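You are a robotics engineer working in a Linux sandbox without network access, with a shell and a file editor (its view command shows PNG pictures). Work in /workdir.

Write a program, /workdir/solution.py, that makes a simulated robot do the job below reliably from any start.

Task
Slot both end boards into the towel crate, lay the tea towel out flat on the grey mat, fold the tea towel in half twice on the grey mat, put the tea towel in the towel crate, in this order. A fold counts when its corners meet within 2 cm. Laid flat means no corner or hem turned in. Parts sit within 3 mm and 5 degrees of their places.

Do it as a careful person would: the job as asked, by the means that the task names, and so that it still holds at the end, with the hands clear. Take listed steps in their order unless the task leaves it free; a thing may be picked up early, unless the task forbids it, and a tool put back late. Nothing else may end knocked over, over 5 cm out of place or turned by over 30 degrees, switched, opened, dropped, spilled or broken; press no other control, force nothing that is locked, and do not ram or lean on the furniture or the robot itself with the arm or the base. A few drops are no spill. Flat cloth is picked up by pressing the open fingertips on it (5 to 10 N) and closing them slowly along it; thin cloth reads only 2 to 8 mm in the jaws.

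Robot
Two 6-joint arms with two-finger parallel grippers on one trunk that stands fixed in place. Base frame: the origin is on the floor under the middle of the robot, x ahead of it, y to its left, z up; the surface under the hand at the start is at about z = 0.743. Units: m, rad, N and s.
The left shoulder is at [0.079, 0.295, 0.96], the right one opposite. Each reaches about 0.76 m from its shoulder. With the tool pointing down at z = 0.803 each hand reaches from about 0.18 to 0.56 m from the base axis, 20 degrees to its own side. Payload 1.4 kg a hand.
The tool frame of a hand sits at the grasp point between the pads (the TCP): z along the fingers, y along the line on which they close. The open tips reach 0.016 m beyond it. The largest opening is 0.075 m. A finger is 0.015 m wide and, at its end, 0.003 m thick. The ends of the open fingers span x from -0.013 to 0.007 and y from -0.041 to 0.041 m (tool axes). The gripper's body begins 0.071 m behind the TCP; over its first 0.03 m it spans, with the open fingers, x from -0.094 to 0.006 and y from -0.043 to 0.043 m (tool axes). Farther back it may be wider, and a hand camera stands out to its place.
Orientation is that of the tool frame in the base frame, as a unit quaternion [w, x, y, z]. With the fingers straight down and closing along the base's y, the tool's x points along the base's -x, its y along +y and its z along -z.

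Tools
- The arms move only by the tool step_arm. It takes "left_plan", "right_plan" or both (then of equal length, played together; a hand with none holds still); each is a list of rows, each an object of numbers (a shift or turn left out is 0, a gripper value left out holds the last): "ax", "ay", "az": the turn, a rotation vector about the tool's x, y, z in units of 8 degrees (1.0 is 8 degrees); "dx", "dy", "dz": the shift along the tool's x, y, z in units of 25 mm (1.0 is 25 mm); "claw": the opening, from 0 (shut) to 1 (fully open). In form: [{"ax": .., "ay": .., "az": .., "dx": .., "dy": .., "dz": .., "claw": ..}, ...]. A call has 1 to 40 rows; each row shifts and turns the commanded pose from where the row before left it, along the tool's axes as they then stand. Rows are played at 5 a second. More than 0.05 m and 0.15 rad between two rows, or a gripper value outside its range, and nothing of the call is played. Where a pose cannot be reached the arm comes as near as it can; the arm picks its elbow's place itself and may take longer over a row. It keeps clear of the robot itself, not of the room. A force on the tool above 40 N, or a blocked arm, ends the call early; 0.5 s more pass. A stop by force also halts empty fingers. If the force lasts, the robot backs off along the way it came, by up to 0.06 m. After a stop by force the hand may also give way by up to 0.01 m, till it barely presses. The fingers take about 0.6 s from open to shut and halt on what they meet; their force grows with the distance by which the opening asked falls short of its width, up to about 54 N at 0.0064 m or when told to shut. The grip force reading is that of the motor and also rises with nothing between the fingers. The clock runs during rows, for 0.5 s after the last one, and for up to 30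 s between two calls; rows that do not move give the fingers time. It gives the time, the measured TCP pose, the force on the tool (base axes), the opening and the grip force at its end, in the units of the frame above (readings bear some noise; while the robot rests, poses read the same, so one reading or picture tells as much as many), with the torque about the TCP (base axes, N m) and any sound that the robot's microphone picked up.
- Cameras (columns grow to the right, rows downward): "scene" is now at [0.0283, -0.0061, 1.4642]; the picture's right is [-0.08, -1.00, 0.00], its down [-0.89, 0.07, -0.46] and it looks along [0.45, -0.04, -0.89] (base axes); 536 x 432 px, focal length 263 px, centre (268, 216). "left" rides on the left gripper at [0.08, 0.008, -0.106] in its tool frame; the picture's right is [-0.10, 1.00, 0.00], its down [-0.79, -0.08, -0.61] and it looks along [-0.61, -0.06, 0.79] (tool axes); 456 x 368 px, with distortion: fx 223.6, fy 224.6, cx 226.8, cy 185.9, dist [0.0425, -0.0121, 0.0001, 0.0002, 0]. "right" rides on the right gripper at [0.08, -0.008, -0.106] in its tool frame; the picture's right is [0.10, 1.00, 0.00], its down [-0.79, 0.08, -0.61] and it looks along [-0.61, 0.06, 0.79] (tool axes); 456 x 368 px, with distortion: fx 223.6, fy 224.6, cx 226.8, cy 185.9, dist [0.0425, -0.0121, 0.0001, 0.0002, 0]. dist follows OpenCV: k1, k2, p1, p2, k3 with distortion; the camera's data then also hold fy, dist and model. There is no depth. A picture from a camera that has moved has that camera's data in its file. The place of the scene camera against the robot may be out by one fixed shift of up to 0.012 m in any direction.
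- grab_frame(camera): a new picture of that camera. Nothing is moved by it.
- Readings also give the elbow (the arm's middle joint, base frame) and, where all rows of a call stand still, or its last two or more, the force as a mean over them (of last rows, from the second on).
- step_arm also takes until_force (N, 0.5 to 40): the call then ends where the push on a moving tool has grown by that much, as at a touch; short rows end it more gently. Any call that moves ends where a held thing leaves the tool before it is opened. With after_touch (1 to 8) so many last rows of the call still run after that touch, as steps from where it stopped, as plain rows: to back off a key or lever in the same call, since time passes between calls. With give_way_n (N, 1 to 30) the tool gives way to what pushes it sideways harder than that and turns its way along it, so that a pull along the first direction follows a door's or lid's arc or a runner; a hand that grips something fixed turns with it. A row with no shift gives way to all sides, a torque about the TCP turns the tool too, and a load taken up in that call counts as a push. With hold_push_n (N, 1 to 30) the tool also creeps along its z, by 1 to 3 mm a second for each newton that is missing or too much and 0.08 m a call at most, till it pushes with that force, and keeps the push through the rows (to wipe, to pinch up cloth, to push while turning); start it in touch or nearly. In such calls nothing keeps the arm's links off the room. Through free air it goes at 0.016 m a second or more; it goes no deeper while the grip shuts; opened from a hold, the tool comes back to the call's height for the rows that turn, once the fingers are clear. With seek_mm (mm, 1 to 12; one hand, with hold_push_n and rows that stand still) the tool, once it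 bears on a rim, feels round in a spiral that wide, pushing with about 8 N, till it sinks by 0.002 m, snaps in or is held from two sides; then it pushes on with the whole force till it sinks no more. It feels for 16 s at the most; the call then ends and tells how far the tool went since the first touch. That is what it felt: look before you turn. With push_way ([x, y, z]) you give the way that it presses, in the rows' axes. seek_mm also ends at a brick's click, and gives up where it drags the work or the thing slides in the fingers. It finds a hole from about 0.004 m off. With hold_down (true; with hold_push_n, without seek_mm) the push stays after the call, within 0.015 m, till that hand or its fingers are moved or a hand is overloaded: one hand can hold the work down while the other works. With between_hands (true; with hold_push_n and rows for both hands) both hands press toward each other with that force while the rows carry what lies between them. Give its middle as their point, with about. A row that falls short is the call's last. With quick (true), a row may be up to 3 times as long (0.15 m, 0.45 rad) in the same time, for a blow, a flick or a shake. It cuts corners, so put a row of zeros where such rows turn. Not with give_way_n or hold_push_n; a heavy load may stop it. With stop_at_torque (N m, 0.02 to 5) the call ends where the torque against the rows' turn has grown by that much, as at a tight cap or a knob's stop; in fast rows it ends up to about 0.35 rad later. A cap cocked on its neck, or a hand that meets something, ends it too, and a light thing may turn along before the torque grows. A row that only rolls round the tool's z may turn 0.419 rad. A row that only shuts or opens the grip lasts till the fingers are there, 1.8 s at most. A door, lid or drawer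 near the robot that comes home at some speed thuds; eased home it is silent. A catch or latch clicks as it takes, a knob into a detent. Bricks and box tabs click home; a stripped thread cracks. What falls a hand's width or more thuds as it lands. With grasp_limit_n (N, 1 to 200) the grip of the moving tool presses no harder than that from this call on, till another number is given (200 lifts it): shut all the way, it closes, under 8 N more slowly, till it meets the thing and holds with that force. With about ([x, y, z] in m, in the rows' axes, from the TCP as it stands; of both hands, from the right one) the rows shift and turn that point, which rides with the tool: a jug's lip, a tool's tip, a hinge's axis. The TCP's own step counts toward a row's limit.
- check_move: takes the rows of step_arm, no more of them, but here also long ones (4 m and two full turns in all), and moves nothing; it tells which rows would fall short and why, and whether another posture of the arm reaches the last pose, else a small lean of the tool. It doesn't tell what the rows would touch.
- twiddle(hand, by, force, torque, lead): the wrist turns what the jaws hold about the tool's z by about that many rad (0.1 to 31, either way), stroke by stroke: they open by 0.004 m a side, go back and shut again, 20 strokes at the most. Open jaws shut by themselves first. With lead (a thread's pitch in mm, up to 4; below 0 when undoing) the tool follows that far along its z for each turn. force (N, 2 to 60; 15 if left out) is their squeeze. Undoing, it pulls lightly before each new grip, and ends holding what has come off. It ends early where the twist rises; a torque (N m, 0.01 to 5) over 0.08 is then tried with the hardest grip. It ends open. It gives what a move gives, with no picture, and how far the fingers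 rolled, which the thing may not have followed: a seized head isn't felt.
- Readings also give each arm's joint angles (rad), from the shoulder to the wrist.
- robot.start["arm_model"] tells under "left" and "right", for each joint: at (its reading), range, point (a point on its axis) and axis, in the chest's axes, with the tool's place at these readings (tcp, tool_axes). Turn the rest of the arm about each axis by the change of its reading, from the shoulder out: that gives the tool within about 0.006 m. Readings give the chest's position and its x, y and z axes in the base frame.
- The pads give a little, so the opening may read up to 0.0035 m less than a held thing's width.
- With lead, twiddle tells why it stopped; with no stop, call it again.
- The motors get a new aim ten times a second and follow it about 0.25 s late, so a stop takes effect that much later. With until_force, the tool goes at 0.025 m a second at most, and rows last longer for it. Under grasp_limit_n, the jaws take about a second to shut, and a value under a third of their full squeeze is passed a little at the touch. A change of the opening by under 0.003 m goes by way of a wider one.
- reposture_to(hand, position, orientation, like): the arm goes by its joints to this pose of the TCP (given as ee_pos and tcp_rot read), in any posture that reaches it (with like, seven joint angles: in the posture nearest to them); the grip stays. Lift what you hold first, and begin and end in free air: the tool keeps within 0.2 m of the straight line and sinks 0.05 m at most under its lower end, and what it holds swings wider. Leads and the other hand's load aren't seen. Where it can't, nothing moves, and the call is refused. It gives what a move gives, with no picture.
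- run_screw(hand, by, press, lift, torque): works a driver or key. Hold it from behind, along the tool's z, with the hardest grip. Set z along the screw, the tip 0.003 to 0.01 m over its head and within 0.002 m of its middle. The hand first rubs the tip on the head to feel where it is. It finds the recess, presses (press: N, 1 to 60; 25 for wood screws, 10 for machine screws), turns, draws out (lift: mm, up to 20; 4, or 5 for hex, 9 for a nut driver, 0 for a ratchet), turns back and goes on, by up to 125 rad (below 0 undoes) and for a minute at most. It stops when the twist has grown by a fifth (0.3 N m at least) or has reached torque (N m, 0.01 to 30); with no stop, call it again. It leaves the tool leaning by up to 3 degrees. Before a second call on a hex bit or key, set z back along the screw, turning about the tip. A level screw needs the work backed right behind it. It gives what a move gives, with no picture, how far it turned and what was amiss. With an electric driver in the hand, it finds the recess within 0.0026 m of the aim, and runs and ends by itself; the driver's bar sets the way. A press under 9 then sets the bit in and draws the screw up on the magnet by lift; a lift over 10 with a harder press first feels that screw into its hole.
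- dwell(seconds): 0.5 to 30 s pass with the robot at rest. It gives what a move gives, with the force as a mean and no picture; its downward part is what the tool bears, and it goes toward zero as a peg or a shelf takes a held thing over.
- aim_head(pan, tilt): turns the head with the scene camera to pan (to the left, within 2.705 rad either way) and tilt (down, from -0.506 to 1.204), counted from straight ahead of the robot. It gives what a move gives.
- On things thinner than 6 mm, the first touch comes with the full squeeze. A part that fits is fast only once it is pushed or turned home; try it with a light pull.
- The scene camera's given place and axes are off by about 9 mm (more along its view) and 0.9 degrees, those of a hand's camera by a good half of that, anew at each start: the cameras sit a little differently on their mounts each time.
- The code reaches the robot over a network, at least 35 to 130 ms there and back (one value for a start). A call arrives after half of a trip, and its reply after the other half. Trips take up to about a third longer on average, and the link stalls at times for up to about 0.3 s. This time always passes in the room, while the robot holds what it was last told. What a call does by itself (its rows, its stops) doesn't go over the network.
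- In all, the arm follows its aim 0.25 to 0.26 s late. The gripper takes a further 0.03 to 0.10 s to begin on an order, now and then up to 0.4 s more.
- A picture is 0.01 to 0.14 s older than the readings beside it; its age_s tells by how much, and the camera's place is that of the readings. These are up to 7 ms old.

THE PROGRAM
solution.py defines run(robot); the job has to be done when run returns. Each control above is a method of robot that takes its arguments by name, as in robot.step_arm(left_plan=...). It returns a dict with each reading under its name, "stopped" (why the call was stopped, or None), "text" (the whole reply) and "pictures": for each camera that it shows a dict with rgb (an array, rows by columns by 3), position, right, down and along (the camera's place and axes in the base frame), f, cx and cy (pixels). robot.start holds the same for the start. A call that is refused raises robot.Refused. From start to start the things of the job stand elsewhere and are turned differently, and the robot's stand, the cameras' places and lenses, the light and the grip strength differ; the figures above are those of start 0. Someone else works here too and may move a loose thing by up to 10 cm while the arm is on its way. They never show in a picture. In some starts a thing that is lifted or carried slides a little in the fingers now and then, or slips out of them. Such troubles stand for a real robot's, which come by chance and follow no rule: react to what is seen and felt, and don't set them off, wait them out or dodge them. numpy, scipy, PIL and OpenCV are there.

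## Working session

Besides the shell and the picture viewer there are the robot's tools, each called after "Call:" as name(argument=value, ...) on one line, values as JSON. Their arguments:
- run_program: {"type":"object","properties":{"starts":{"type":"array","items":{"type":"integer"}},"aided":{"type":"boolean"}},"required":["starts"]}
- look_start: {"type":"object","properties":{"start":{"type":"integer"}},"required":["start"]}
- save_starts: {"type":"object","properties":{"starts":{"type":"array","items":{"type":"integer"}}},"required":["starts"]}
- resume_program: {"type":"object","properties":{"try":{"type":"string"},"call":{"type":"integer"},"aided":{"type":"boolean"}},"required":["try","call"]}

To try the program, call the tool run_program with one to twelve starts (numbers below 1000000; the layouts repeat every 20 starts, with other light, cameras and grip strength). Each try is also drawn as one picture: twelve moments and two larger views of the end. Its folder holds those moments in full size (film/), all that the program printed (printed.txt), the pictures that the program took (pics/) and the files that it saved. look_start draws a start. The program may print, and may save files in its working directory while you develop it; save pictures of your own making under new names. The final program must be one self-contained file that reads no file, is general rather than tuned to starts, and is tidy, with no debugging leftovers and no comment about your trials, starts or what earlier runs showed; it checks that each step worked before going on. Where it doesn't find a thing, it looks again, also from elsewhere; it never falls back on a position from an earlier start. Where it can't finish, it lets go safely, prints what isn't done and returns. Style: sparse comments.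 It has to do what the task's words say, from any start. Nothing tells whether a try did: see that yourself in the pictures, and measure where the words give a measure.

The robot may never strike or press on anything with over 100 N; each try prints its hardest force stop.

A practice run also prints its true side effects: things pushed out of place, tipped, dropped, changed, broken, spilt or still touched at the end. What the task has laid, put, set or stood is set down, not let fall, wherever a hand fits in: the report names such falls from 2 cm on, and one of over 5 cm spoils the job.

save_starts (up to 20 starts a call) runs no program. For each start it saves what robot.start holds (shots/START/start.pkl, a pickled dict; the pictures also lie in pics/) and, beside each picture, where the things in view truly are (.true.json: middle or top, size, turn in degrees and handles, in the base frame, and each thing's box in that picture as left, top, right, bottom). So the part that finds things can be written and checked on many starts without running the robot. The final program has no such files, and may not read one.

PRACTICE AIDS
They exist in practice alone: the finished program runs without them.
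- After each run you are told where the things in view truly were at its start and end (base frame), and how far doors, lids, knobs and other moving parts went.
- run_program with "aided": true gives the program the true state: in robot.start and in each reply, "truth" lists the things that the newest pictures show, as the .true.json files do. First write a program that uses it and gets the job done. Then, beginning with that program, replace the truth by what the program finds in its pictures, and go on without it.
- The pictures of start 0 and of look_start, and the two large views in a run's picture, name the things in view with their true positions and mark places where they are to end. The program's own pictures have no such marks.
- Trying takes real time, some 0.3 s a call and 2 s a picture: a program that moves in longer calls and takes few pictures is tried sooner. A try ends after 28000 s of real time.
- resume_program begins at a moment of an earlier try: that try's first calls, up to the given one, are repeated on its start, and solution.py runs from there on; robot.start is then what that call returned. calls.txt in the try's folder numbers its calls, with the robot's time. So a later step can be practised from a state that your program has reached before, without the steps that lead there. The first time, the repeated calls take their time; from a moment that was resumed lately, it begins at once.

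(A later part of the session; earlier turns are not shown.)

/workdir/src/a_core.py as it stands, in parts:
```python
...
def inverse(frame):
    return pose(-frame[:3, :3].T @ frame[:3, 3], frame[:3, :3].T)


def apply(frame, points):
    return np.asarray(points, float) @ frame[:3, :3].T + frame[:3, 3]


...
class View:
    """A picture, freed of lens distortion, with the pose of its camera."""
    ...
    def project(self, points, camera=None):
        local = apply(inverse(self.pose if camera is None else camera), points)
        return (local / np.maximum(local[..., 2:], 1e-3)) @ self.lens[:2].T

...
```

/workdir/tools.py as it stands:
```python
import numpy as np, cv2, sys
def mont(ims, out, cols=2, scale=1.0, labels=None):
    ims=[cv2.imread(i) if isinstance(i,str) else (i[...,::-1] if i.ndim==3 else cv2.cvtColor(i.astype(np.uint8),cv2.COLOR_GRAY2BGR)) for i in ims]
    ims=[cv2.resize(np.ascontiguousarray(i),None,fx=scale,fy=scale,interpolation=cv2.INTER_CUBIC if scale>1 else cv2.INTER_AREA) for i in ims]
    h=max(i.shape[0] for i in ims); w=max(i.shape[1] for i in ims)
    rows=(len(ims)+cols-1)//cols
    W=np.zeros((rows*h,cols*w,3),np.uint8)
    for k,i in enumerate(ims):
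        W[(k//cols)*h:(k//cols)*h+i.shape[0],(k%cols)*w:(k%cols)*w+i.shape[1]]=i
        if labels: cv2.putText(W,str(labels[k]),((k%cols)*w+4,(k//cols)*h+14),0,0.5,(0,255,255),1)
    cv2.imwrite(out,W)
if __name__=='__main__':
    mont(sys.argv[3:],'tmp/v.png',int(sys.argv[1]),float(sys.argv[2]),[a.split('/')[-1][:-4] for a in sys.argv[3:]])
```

Call:
run_program(starts=[0,6,11], aided=true)

```text
start 0: the program ran to its end; ended at 56 s after 70 calls; force stops 0; side effects: none; picture: runs/003_start0/film.png
truly, at the start (base frame, m): end board middle [0.254, 0.306, 0.778], turned -67.0 degrees; end board middle [0.3, 0.326, 0.778], turned -67.0 degrees; tea towel middle [0.498, 0.309, 0.759], its own corners [[0.451, 0.386, 0.741], [0.403, 0.274, 0.741], [0.595, 0.3, 0.741], [0.554, 0.376, 0.741]], 24% lying open; grey mat top [0.445, -0.07, 0.743], turned -90.0 degrees; towel crate top [0.405, -0.465, 0.748], turned -90.0 degrees; board rest middle [0.277, 0.316, 0.75], turned -67.0 degrees
truly, at the end (base frame, m): end board middle [0.254, 0.306, 0.778], turned -67.0 degrees; end board middle [0.3, 0.326, 0.778], turned -67.0 degrees; tea towel middle [0.498, 0.309, 0.759], its own corners [[0.451, 0.386, 0.741], [0.403, 0.274, 0.741], [0.595, 0.3, 0.741], [0.554, 0.376, 0.741]], 24% lying open; grey mat top [0.445, -0.07, 0.743], turned -90.0 degrees; towel crate top [0.405, -0.465, 0.748], turned -90.0 degrees; board rest middle [0.277, 0.316, 0.75], turned -67.0 degrees; towel crate middle [0.405, -0.465, 0.77], turned -90.0 degrees
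0.4169683530077932 0.23547972288407926
None [0.0009 0.0098] [0.0034 0.0166]
0.6261797212733462 0.7007174807646803
None [0.0009 0.0062] [0.0051 0.0136]
0.6484522474557215 0.739847171951318
None [0.0014 0.0034] [0.0042 0.0164]
0.5358493904551942 0.5588665243949493
None [0.0119 0.4811] [0.032  0.7143]
0.0536256781742217 0.3466893891842504
None [0.0026 0.0207] [0.0032 0.0132]
0.19218349079565455 0.3025749691838031
None [0.0026 0.0128] [0.0027 0.009 ]
0.2808542585857976 0.5804586287750018
None [0.0047 0.0095] [0.0076 0.0225]
0.25932402012946265 -1.0
None [0.0016 0.0146] [0.0024 0.0125]
0.47054871270985443 0.21311574155241586
None [0.002  0.0124] [0.0035 0.0266]
0.9711339499788025 0.36177028896278407
None [0.0067 0.0058] [0.0084 0.0248]
0.8330927345257793 0.19340688585451615
None [0.0066 0.0115] [0.0029 0.0098]
0.3319667376295976 0.3003517984847812
None [0.0029 0.0108] [0.0027 0.0127]
0.23369548729390544 0.35504457043678683
None [0.0034 0.0155] [0.0038 0.0131]
0.23369548729390544 0.23528766815275914
None [0.0006 0.0078] [0.0038 0.0128]
wall 50 cpu 1

start 6: the program ran to its end; ended at 59 s after 70 calls; force stops 0; side effects: none; picture: runs/003_start6/film.png
truly, at the start (base frame, m): end board middle [0.275, 0.32, 0.778], turned -83.0 degrees; end board middle [0.324, 0.327, 0.778], turned -83.0 degrees; tea towel middle [0.498, 0.309, 0.759], its own corners [[0.451, 0.386, 0.741], [0.403, 0.274, 0.741], [0.595, 0.3, 0.741], [0.554, 0.376, 0.741]], 24% lying open; grey mat top [0.445, -0.07, 0.743], turned -90.0 degrees; towel crate top [0.405, -0.465, 0.748], turned -90.0 degrees; board rest middle [0.3, 0.324, 0.75], turned -83.0 degrees
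truly, at the end (base frame, m): end board middle [0.275, 0.32, 0.778], turned -83.0 degrees; end board middle [0.324, 0.327, 0.778], turned -83.0 degrees; tea towel middle [0.498, 0.309, 0.759], its own corners [[0.451, 0.386, 0.741], [0.403, 0.274, 0.741], [0.595, 0.3, 0.741], [0.554, 0.376, 0.741]], 24% lying open; grey mat top [0.445, -0.07, 0.743], turned -90.0 degrees; towel crate top [0.405, -0.465, 0.748], turned -90.0 degrees; board rest middle [0.3, 0.324, 0.75], turned -83.0 degrees; towel crate middle [0.405, -0.465, 0.77], turned -90.0 degrees
0.4167245339997938 0.23519966334561437
None [0.001  0.0115] [0.0024 0.0181]
0.625866491562977 0.7003709132721847
None [0.0005 0.0072] [0.0042 0.0128]
0.6483734382015083 0.7396447444361847
None [0.0014 0.0049] [0.0018 0.0089]
0.5357103686200926 0.5594189418884357
None [0.0127 0.4705] [0.0317 0.7018]
0.053714591681584656 0.34641333242256134
None [0.0028 0.0225] [0.0013 0.0146]
0.19257270662346904 0.30266456517034324
None [0.0032 0.0099] [0.0018 0.0111]
0.2810014320314289 0.5809603714256333
None [0.0057 0.014 ] [0.0049 0.0259]
0.2595784850946419 -1.0
None [0.0017 0.0118] [0.0144 0.0448]
0.47068951455026276 0.21286410782458343
None [0.0025 0.014 ] [0.0049 0.0153]
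0.9716950196260894 0.3613404045192261
None [0.0081 0.013 ] [0.0045 0.0144]
0.8332277879673635 0.1929817748663909
None [0.0045 0.0067] [0.0014 0.0182]
0.3317681660314944 0.2999334930857074
None [0.0022 0.0066] [0.0009 0.0033]
0.23331483486880145 0.35457038124151263
None [0.004  0.0049] [0.0037 0.0199]
0.23331483486880145 0.23507693003880425
None [0.0014 0.0072] [0.0042 0.015 ]
wall 52 cpu 1

start 11: the program ran to its end; ended at 59 s after 70 calls; force stops 0; side effects: none; picture: runs/003_start11/film.png
truly, at the start (base frame, m): end board middle [0.248, 0.348, 0.778], turned -80.0 degrees; end board middle [0.298, 0.357, 0.778], turned -80.0 degrees; tea towel middle [0.498, 0.309, 0.759], its own corners [[0.451, 0.386, 0.741], [0.403, 0.274, 0.741], [0.595, 0.3, 0.741], [0.554, 0.376, 0.741]], 24% lying open; grey mat top [0.445, -0.07, 0.743], turned -90.0 degrees; towel crate top [0.405, -0.465, 0.748], turned -90.0 degrees; board rest middle [0.273, 0.352, 0.75], turned -80.0 degrees; towel crate middle [0.405, -0.465, 0.77], turned -90.0 degrees
truly, at the end (base frame, m): end board middle [0.248, 0.348, 0.778], turned -80.0 degrees; end board middle [0.298, 0.357, 0.778], turned -80.0 degrees; tea towel middle [0.498, 0.309, 0.759], its own corners [[0.451, 0.386, 0.741], [0.403, 0.274, 0.741], [0.595, 0.3, 0.741], [0.554, 0.376, 0.741]], 24% lying open; grey mat top [0.445, -0.07, 0.743], turned -90.0 degrees; towel crate top [0.405, -0.465, 0.748], turned -90.0 degrees; board rest middle [0.273, 0.352, 0.75], turned -80.0 degrees; towel crate middle [0.405, -0.465, 0.77], turned -90.0 degrees
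0.417542811068383 0.2358500358426665
None [0.0019 0.0049] [0.003  0.0147]
0.6267896242094462 0.7009693227583897
None [0.002  0.0057] [0.004  0.0118]
0.647972545399087 0.7401681646412588
None [0.0008 0.006 ] [0.0025 0.0115]
0.5354463094423121 0.5601551410652932
None [0.0122 0.4806] [0.0314 0.71  ]
0.05452663722267004 0.3470476865508221
None [0.0032 0.0225] [0.0021 0.0057]
0.19318664128800367 0.30324383574902547
None [0.0038 0.0136] [0.0019 0.0032]
0.28146746435586834 0.5812115720070954
None [0.0066 0.0105] [0.006 0.021]
0.2604086638313523 -1.0
None [0.0022 0.012 ] [0.0065 0.0128]
0.47146364771738347 0.21346096576703988
None [0.0036 0.0138] [0.0049 0.0177]
0.9720948991048128 0.36209950587602413
None [0.0082 0.0134] [0.0032 0.0098]
0.833814609944121 0.1936232526661923
None [0.0037 0.0075] [0.0017 0.0178]
0.3325609165822738 0.300288667174591
None [0.0017 0.0102] [0.0027 0.0134]
0.23413701525945263 0.3550728551307285
None [0.002 0.004] [0.0048 0.0197]
0.23413701525945263 0.23576341288366343
None [0.0019 0.0059] [0.0018 0.0141]
wall 52 cpu 1
```

```bash
cd /workdir; ls runs; ls runs/003_start0/pics/*.png | tr '\n' ' '; ls -l --time-style=full-iso runs/*/log.pkl
```

```text
002_start0
003_start0
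003_start11
003_start6
runs/003_start0/pics/000_left.png runs/003_start0/pics/000_right.png runs/003_start0/pics/000_scene.png runs/003_start0/pics/003_left.png runs/003_start0/pics/004_right.png runs/003_start0/pics/005_scene.png runs/003_start0/pics/008_left.png runs/003_start0/pics/009_right.png runs/003_start0/pics/010_scene.png runs/003_start0/pics/013_left.png runs/003_start0/pics/014_right.png runs/003_start0/pics/015_scene.png runs/003_start0/pics/018_left.png runs/003_start0/pics/019_right.png runs/003_start0/pics/020_scene.png runs/003_start0/pics/023_left.png runs/003_start0/pics/024_right.png runs/003_start0/pics/025_scene.png runs/003_start0/pics/028_left.png runs/003_start0/pics/029_right.png runs/003_start0/pics/030_scene.png runs/003_start0/pics/033_left.png runs/003_start0/pics/034_right.png runs/003_start0/pics/035_scene.png runs/003_start0/pics/038_left.png runs/003_start0/pics/039_right.png runs/003_start0/pics/040_scene.png runs/003_start0/pics/043_left.png runs/003_start0/pics/044_right.png runs/003_start0/pics/045_scene.png runs/003_start0/pics/048_left.png runs/003_start0/pics/049_right.png runs/003_start0/pics/050_scene.png runs/003_start0/pics/053_left.png runs/003_start0/pics/054_right.png runs/003_start0/pics/055_scene.png runs/003_start0/pics/058_left.png runs/003_start0/pics/059_right.png runs/003_start0/pics/060_scene.png runs/003_start0/pics/063_left.png runs/003_start0/pics/064_right.png runs/003_start0/pics/065_scene.png runs/003_start0/pics/069_left.png runs/003_start0/pics/070_right.png runs/003_start0/pics/071_scene.png -rw-r--r-- 1 agent agent  3961201 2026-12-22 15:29:12.404347950 +0000 runs/002_start0/log.pkl
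-rw-r--r-- 1 agent agent 25685743 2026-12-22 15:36:16.824328890 +0000 runs/003_start0/log.pkl
-rw-r--r-- 1 agent agent 25686074 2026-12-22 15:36:18.800328801 +0000 runs/003_start11/log.pkl
-rw-r--r-- 1 agent agent 25686076 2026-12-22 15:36:18.932328795 +0000 runs/003_start6/log.pkl
```

```bash
cd /workdir; python3 -c "
import pickle
L=pickle.load(open('runs/003_start0/log.pkl','rb'))
for i in (12,16,17,21):
    n,kw,o=L[i]; print(n,{k:len(v) if isinstance(v,list) else v for k,v in kw.items()},{k:v for k,v in o.items() if k not in('truth','pictures','chest axes') and 'force' not in k and 'elbow' not in k})
"; cd runs/003_start0/pics; python3 - <<'EOF'
import sys; sys.path.insert(0,'/workdir')
from tools import *
f=['009_right','014_right','019_right','029_right','034_right','039_right','008_left','013_left','018_left']
mont([a+'.png' for a in f],'/workdir/tmp/v.png',3,1.3,f)
EOF
df -h /workdir
```

```text
dwell {'seconds': 0.5} {'stopped': None, 'time': 11.7, 'left_ee_pos': [0.2607, 0.331, 0.8607], 'left_tcp_rot': [-0.002, 0.553, 0.833, 0.0], 'left_ft_torque': [0.0, 0.07, 0.01], 'left_grip_width': 0.0749, 'left_joint angles': [0.045, -0.082, 0.0, 2.4, 0.829, 1.573, -1.126], 'right_ee_pos': [0.2487, -0.5169, 0.8375], 'right_tcp_rot': [-0.007, 0.705, 0.709, 0.004], 'right_ft_torque': [0.0, 0.0, 0.02], 'right_grip_width': 0.0748, 'right_joint angles': [-0.948, 0.347, 0.0, 2.009, 0.799, 1.564, 0.618], 'chest position': [0.0001, 0.0001, 0.96], 'head pan, tilt': [-0.082, 1.098]}
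step_arm {'left_plan': 20, 'right_plan': 20} {'stopped': None, 'time': 15.5, 'left_ee_pos': [0.2388, 0.3074, 0.8671], 'left_tcp_rot': [0.061, 0.039, 0.997, 0.009], 'left_ft_torque': [-0.01, 0.0, 0.0], 'left_grip_width': 0.0749, 'left_joint angles': [-0.009, -0.211, 0.0, 2.461, 0.768, 1.583, -0.087], 'left hand out of reach, approached as far as the arm can': "row 15 (row 15: the arm would meet the robot's body; short by 0.002 m and 0.07 rad)", 'right_ee_pos': [0.2508, -0.432, 0.8385], 'right_tcp_rot': [-0.002, -0.251, 0.968, 0.001], 'right_ft_torque': [-0.02, -0.08, 0.01], 'right_grip_width': 0.0748, 'right_joint angles': [-0.449, 0.108, 0.0, 2.311, 0.728, 1.573, -0.955], "left joints allow a turn about the tool's z of": [2.094, 0.0], "right joints allow a turn about the tool's z of": [3.316, -1.047], 'chest position': [0.0001, 0.0001, 0.96], 'head pan, tilt': [-0.082, 1.098]}
dwell {'seconds': 0.5} {'stopped': None, 'time': 16.6, 'left_ee_pos': [0.2388, 0.3074, 0.867], 'left_tcp_rot': [0.061, 0.039, 0.997, 0.009], 'left_ft_torque': [-0.01, 0.03, -0.04], 'left_grip_width': 0.0749, 'left_joint angles': [-0.009, -0.211, 0.0, 2.461, 0.768, 1.583, -0.087], 'right_ee_pos': [0.2509, -0.4323, 0.8386], 'right_tcp_rot': [-0.002, -0.25, 0.968, 0.001], 'right_ft_torque': [-0.02, 0.02, 0.01], 'right_grip_width': 0.0748, 'right_joint angles': [-0.449, 0.108, 0.0, 2.311, 0.728, 1.573, -0.955], 'chest position': [0.0001, 0.0001, 0.96], 'head pan, tilt': [-0.082, 1.098]}
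step_arm {'left_plan': 8, 'right_plan': 8} {'stopped': None, 'time': 19.2, 'left_ee_pos': [0.3319, 0.0517, 0.9806], 'left_tcp_rot': [0.008, 0.337, 0.941, 0.004], 'left_ft_torque': [0.01, -0.06, 0.0], 'left_grip_width': 0.0749, 'left_joint angles': [0.74, 0.559, 0.0, 1.103, 1.47, 1.583, 0.052], 'right_ee_pos': [0.3992, -0.4276, 0.9319], 'right_tcp_rot': [0.002, -0.575, 0.818, -0.006], 'right_ft_torque': [-0.01, 0.09, -0.05], 'right_grip_width': 0.0748, 'right_joint angles': [-0.236, 0.356, 0.0, 1.597, 1.178, 1.576, -1.461], "left joints allow a turn about the tool's z of": [2.094, -2.094], "right joints allow a turn about the tool's z of": [3.665, -0.524], 'chest position': [0.0001, 0.0001, 0.96], 'head pan, tilt': [-0.082, 1.098]}
Filesystem      Size  Used Avail Use% Mounted on
/dev/vda        252G  1.5G   80G   2% /
```

View /workdir/tmp/v.png

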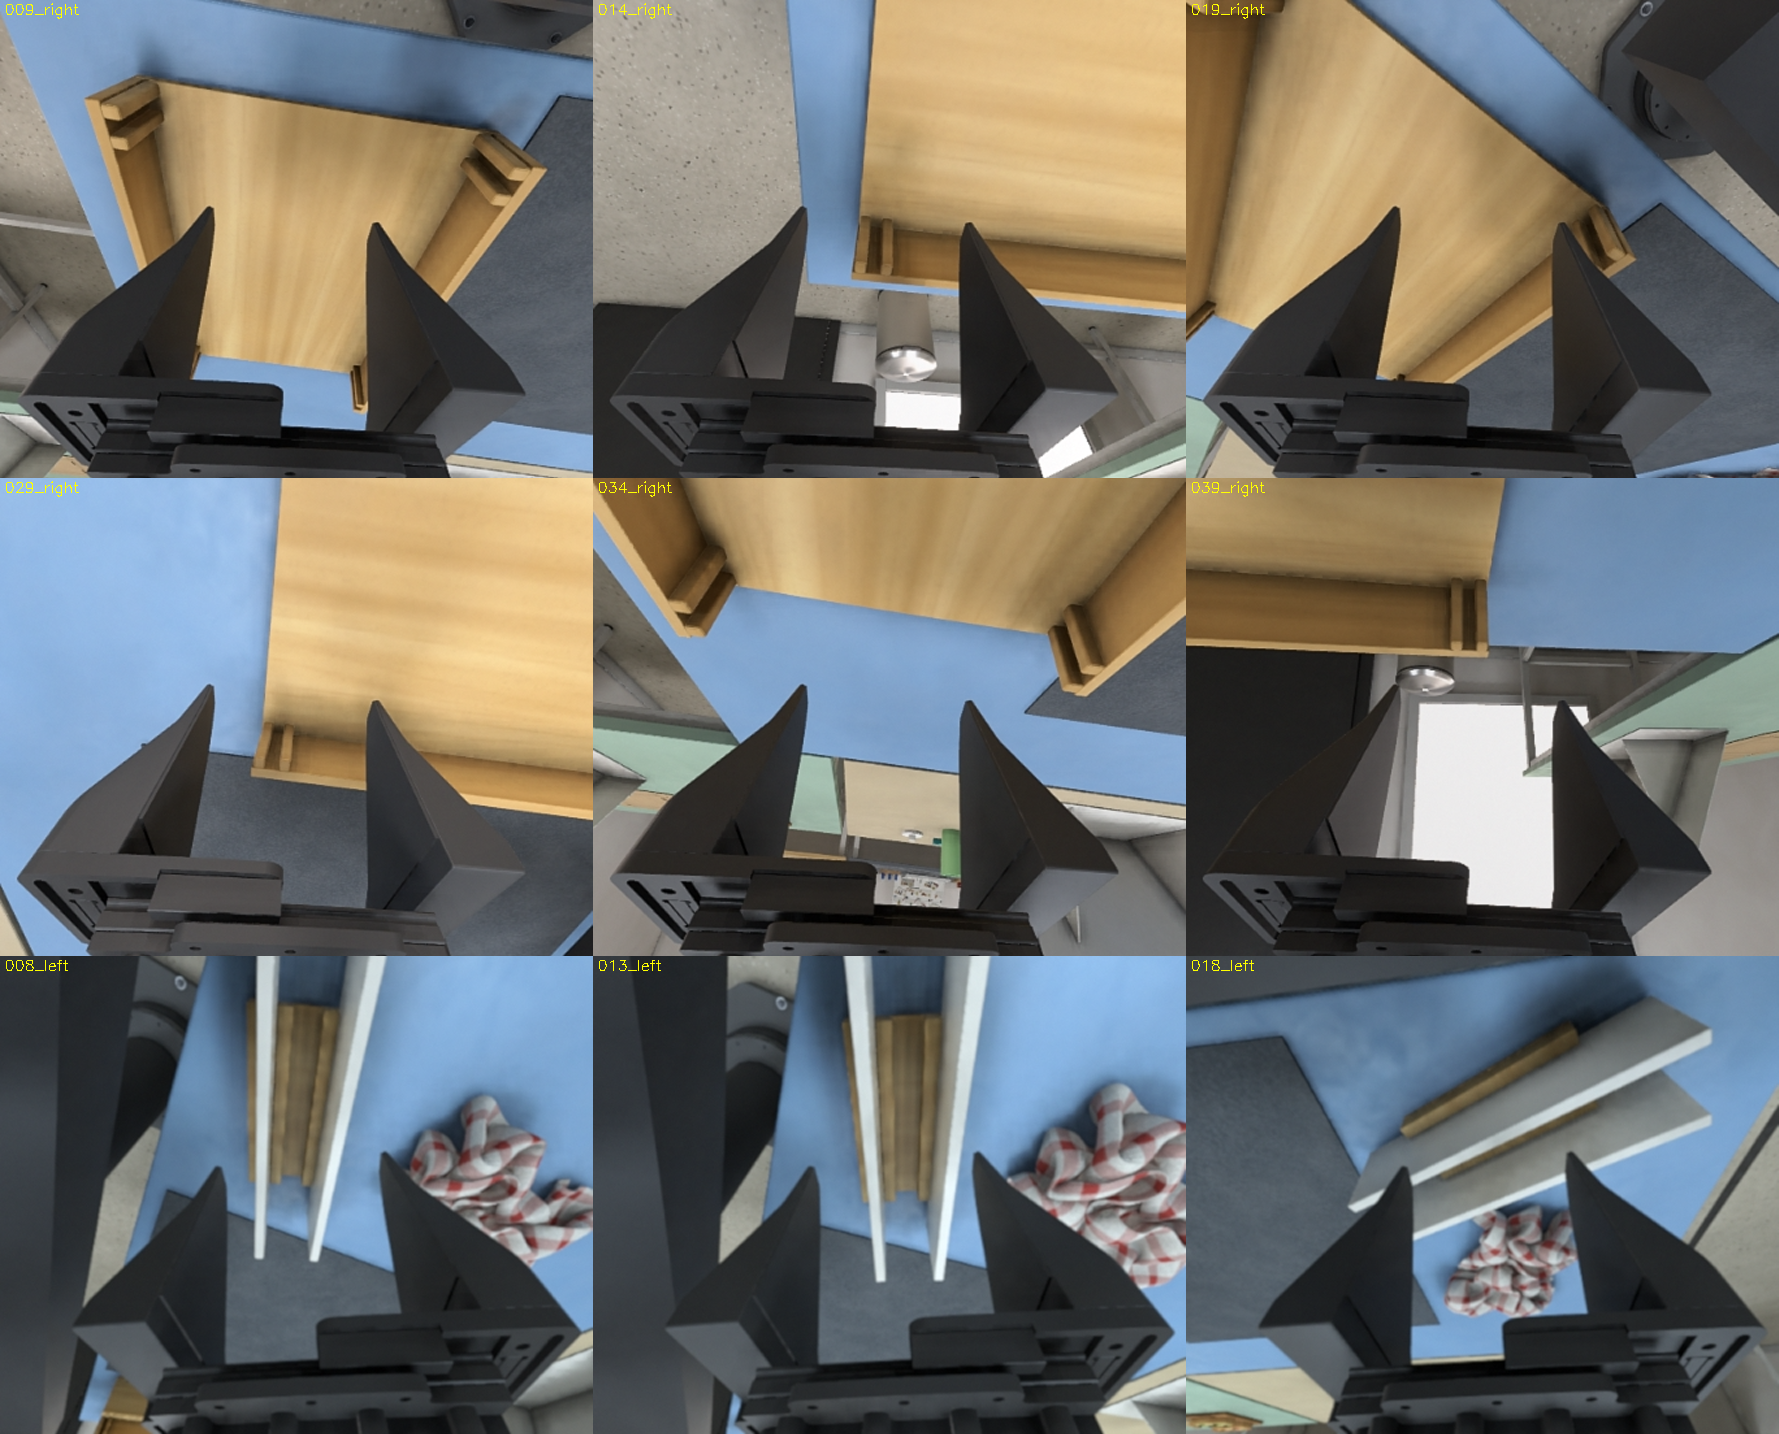

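```bash
cd /workdir; python3 - <<'EOF'
from tools import *
def crop(s,f,x,y,r=40):
    im=cv2.imread(f'runs/003_start{s}/pics/{f}.png')[...,::-1]
    return im[max(y-r,0):y+r,max(x-r,0):x+r]
ims=[crop(0,'009_right',100,90),crop(0,'009_right',385,130),crop(0,'014_right',218,192),crop(0,'039_right',218,108),crop(0,'034_right',85,90),crop(0,'034_right',372,132),crop(0,'029_right',212,208),crop(11,'039_right',218,108)]
mont(ims,'tmp/v.png',4,5)
EOF
```

```text
[ WARN:0@0.057] global loadsave.cpp:275 findDecoder imread_('runs/003_start11/pics/039_right.png'): can't open/read file: check file path/integrity
Traceback (most recent call last):
  File "<stdin>", line 5, in <module>
  File "<stdin>", line 3, in crop
TypeError: 'NoneType' object is not subscriptable
```

View /workdir/tmp/v.png

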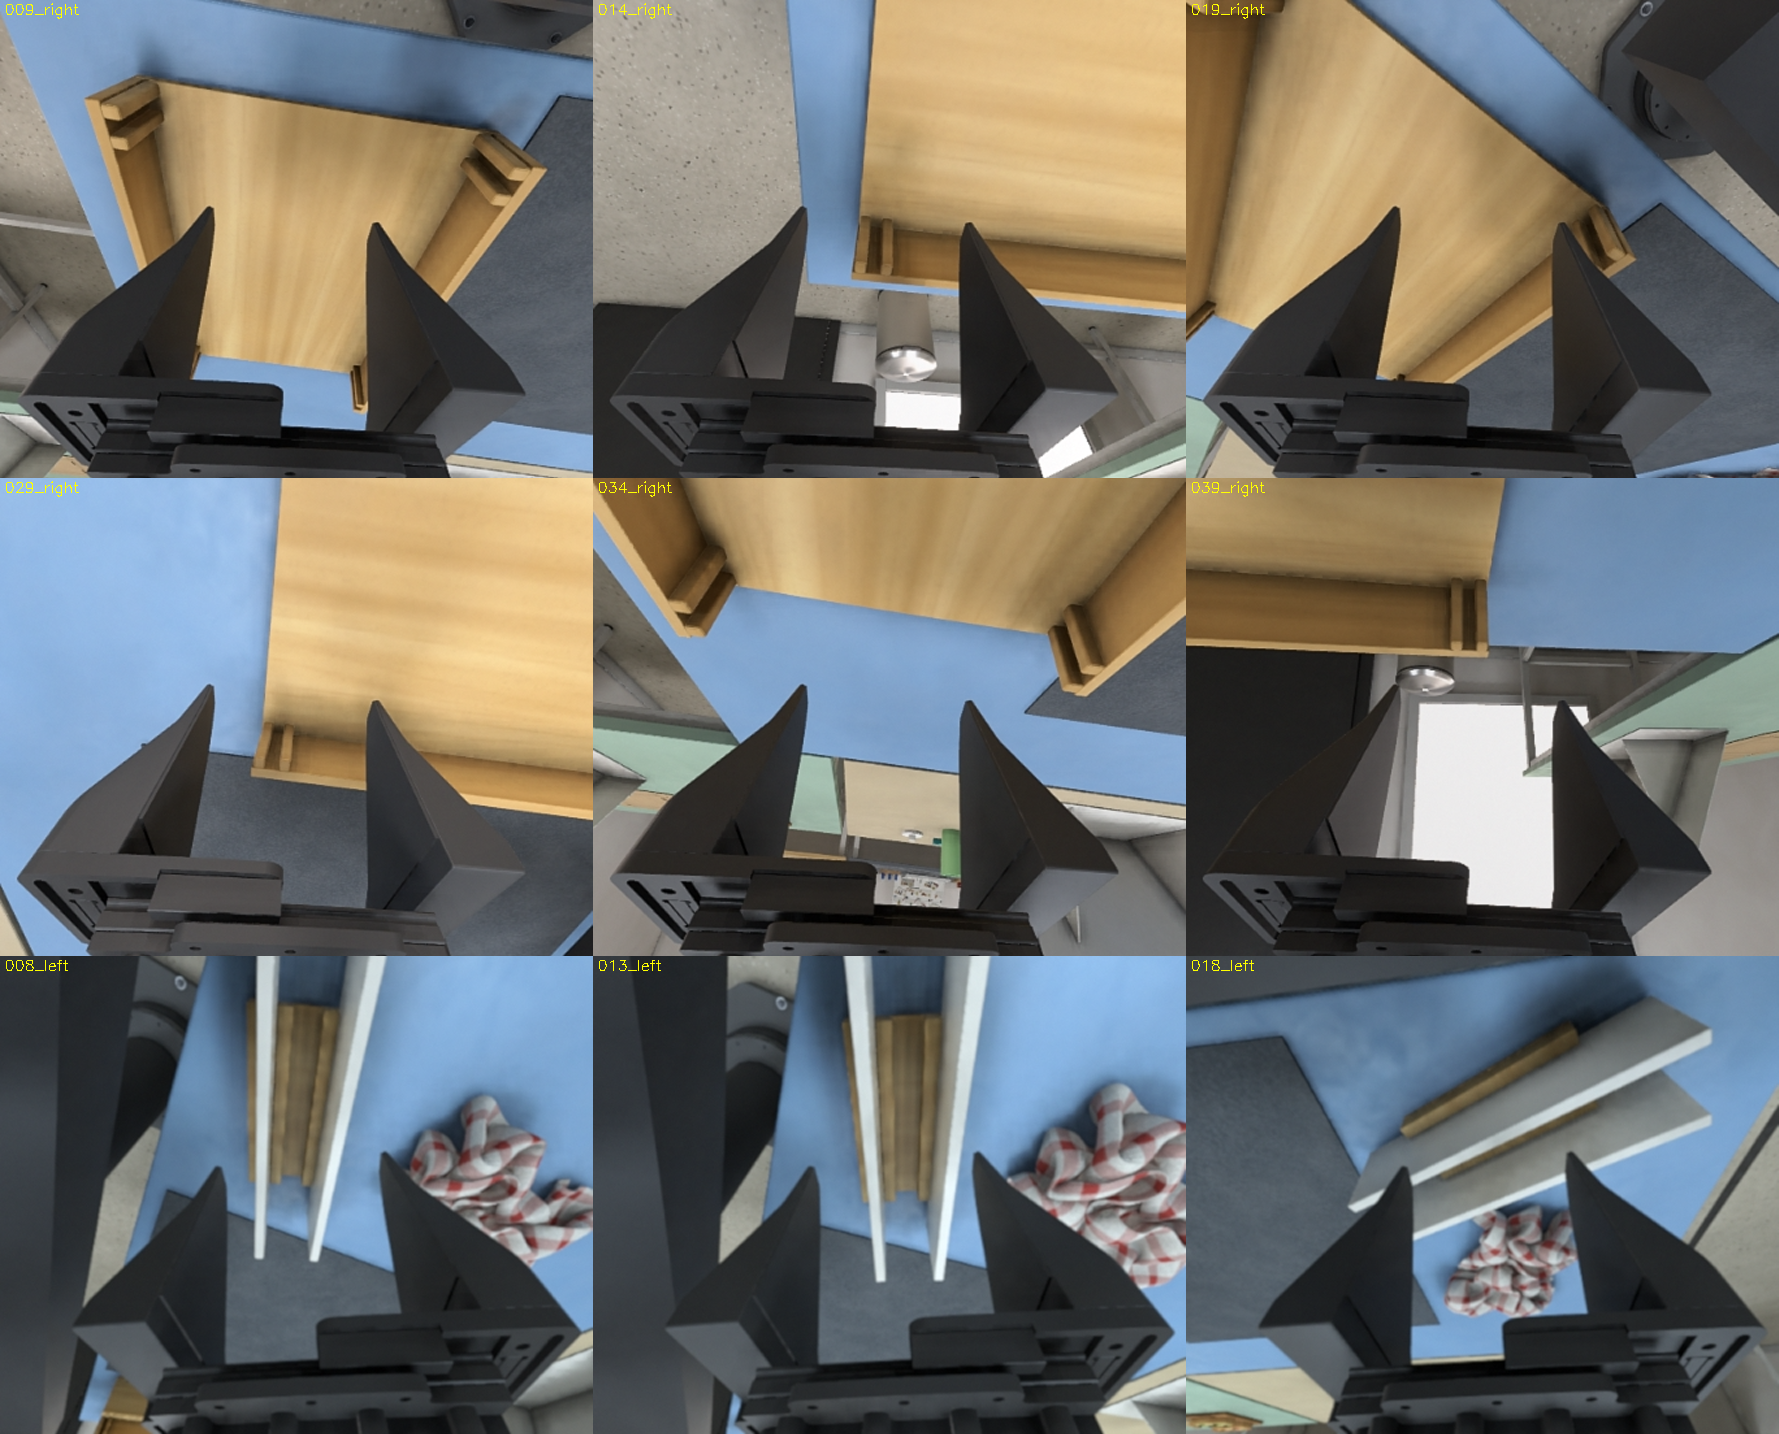

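```bash
cd /workdir; rm tmp/v.png; ls runs/003_start11/pics | head -20 | tr '\n' ' '; python3 - <<'EOF'
from tools import *
def crop(s,f,x,y,r=40):
    im=cv2.imread(f'runs/003_start{s}/pics/{f}.png')[...,::-1]
    return im[max(y-r,0):y+r,max(x-r,0):x+r]
ims=[crop(0,'009_right',100,90),crop(0,'009_right',385,130),crop(0,'014_right',218,192),crop(0,'039_right',218,108),crop(0,'034_right',85,90),crop(0,'034_right',372,132),crop(0,'029_right',212,208),crop(0,'019_right',320,185)]
mont(ims,'tmp/v.png',4,5)
EOF
```

```text
000_left.json 000_left.png 000_right.json 000_right.png 000_scene.json 000_scene.png 003_left.json 003_left.png 004_right.json 004_right.png 005_scene.json 005_scene.png 008_left.json 008_left.png 009_right.json 009_right.png 010_scene.json 010_scene.png 013_left.json 013_left.png 
```

View /workdir/tmp/v.png

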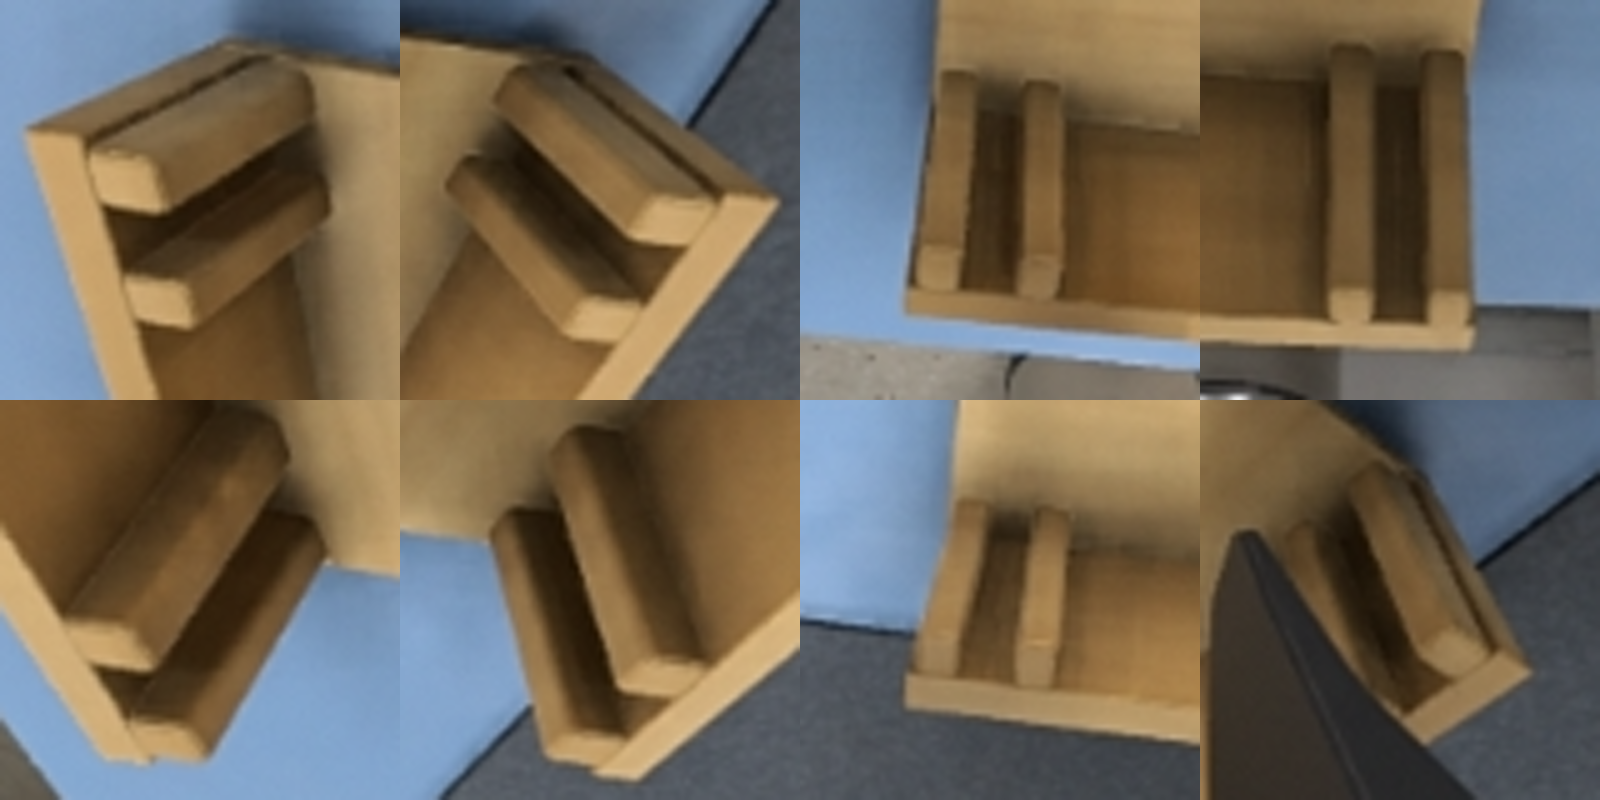

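```bash
cd /workdir; cat > lib.py <<'EOF'
import pickle,glob,sys,time,json
import numpy as np
np.set_printoptions(precision=4,suppress=True,linewidth=170)
from tools import mont
def load_src(g,*names):
    for n in names: exec(compile(open(n).read(),n,'exec'),g)
def getlog(run): return pickle.load(open(f'/workdir/runs/{run}/log.pkl','rb'))
def pics(L):
    out=[];st=L[0][2]
    for i,(n,kw,o) in enumerate(L):
        if 'left_ee_pos' in o: st=o
        for c,p in (o.get('pictures') or {}).items(): out.append((i,c,p,st))
    return out
EOF
cat > tmp/ov.py <<'EOF'
from lib import *
load_src(globals(),'src/a_core.py')
def rect(cx,cy,sx,sy,z):
    c=np.array([[cx-sx/2,cy-sy/2,z],[cx+sx/2,cy-sy/2,z],[cx+sx/2,cy+sy/2,z],[cx-sx/2,cy+sy/2,z]])
    return [(c[i],c[(i+1)%4]) for i in range(4)]
S=rect(.445,-.07,.49,.49,.743)+rect(.405,-.465,.358,.252,.748)+rect(.405,-.465+.122,.358,.008,.8)+rect(.405,-.465-.122,.358,.008,.8)
def draw(v,S,cam=None,col=(0,255,0),im=None,sc=1):
    if im is None: im=cv2.resize(v.rgb,None,fx=sc,fy=sc,interpolation=cv2.INTER_CUBIC)
    for a,b in S:
        P=np.linspace(a,b,30); ok=apply(inverse(v.pose if cam is None else cam),P)[:,2]>0.02
        p=(v.project(P[ok],cam)+0.5)*sc-0.5
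        if len(p)>1: cv2.polylines(im,[np.int32(p*16)],False,col,1,cv2.LINE_AA,4)
    return im
if __name__=='__main__':
  ims=[]
  for s in (0,6,11):
    P=pics(getlog(f'003_start{s}'))
    for k in (15,34,44):
        ims.append(draw(View(P[k][2]),S))
  mont(ims,'tmp/v.png',3,1)
EOF
PYTHONPATH=. python3 tmp/ov.py
```

```text
Traceback (most recent call last):
  File "/workdir/tmp/ov.py", line 1, in <module>
    from lib import *
  File "/workdir/lib.py", line 4, in <module>
    from tools import mont
  File "/workdir/tools.py", line 1, in <module>
    import numpy as np, cv2, sys
ModuleNotFoundError: No module named 'cv2'
```

View /workdir/tmp/v.png

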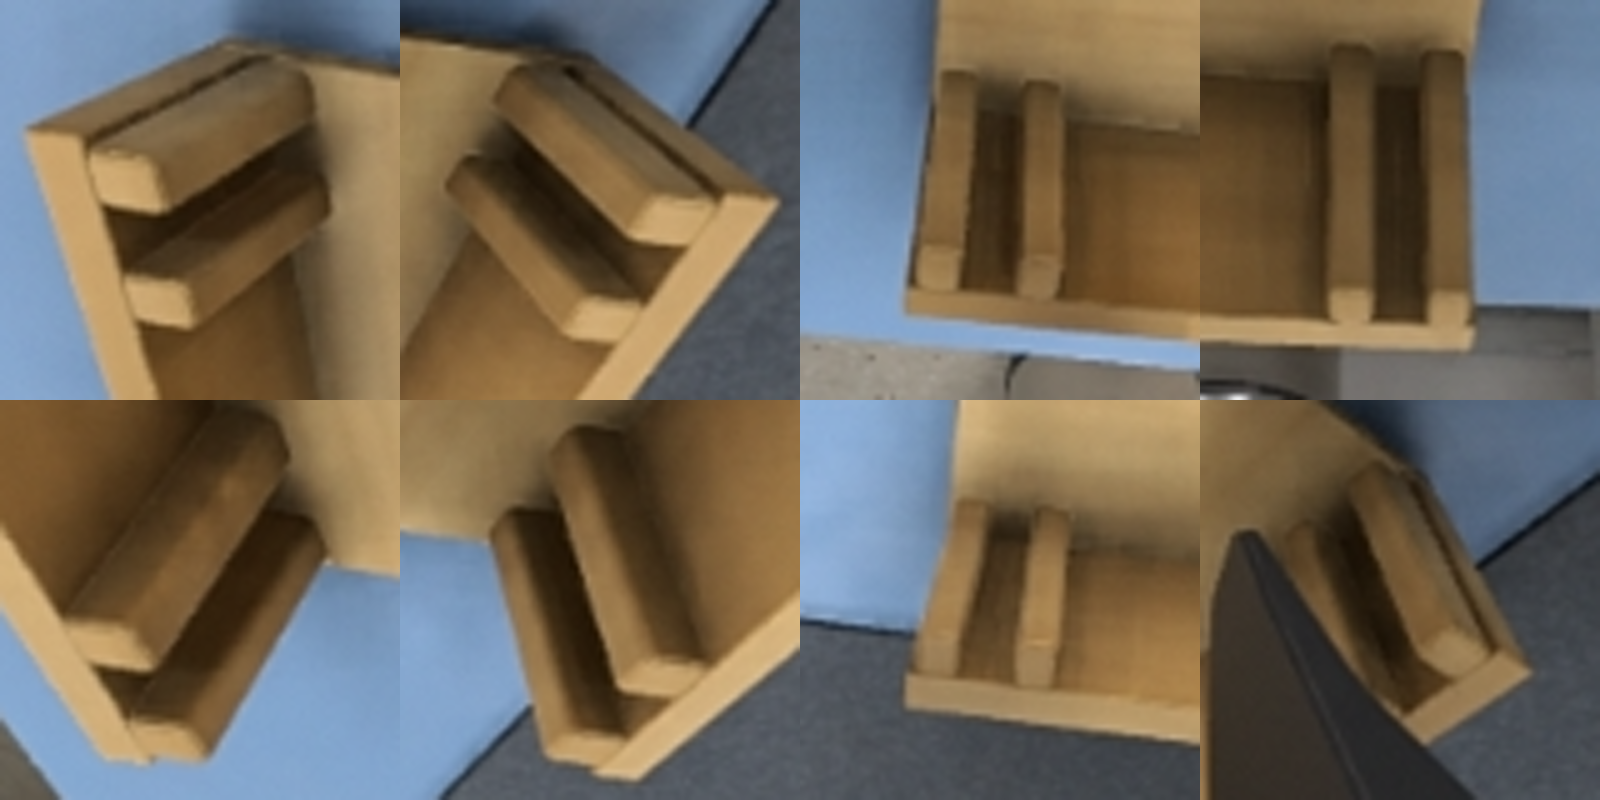

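```bash
cd /workdir; cat > py <<'EOF'
#!/bin/bash
cd /workdir; rm -f tmp/v.png; PYTHONPATH=$PYTHONPATH:/workdir:/workdir/tmp exec python3 "$@"
EOF
chmod +x py; ./py tmp/ov.py
```

```text
(no output)
```

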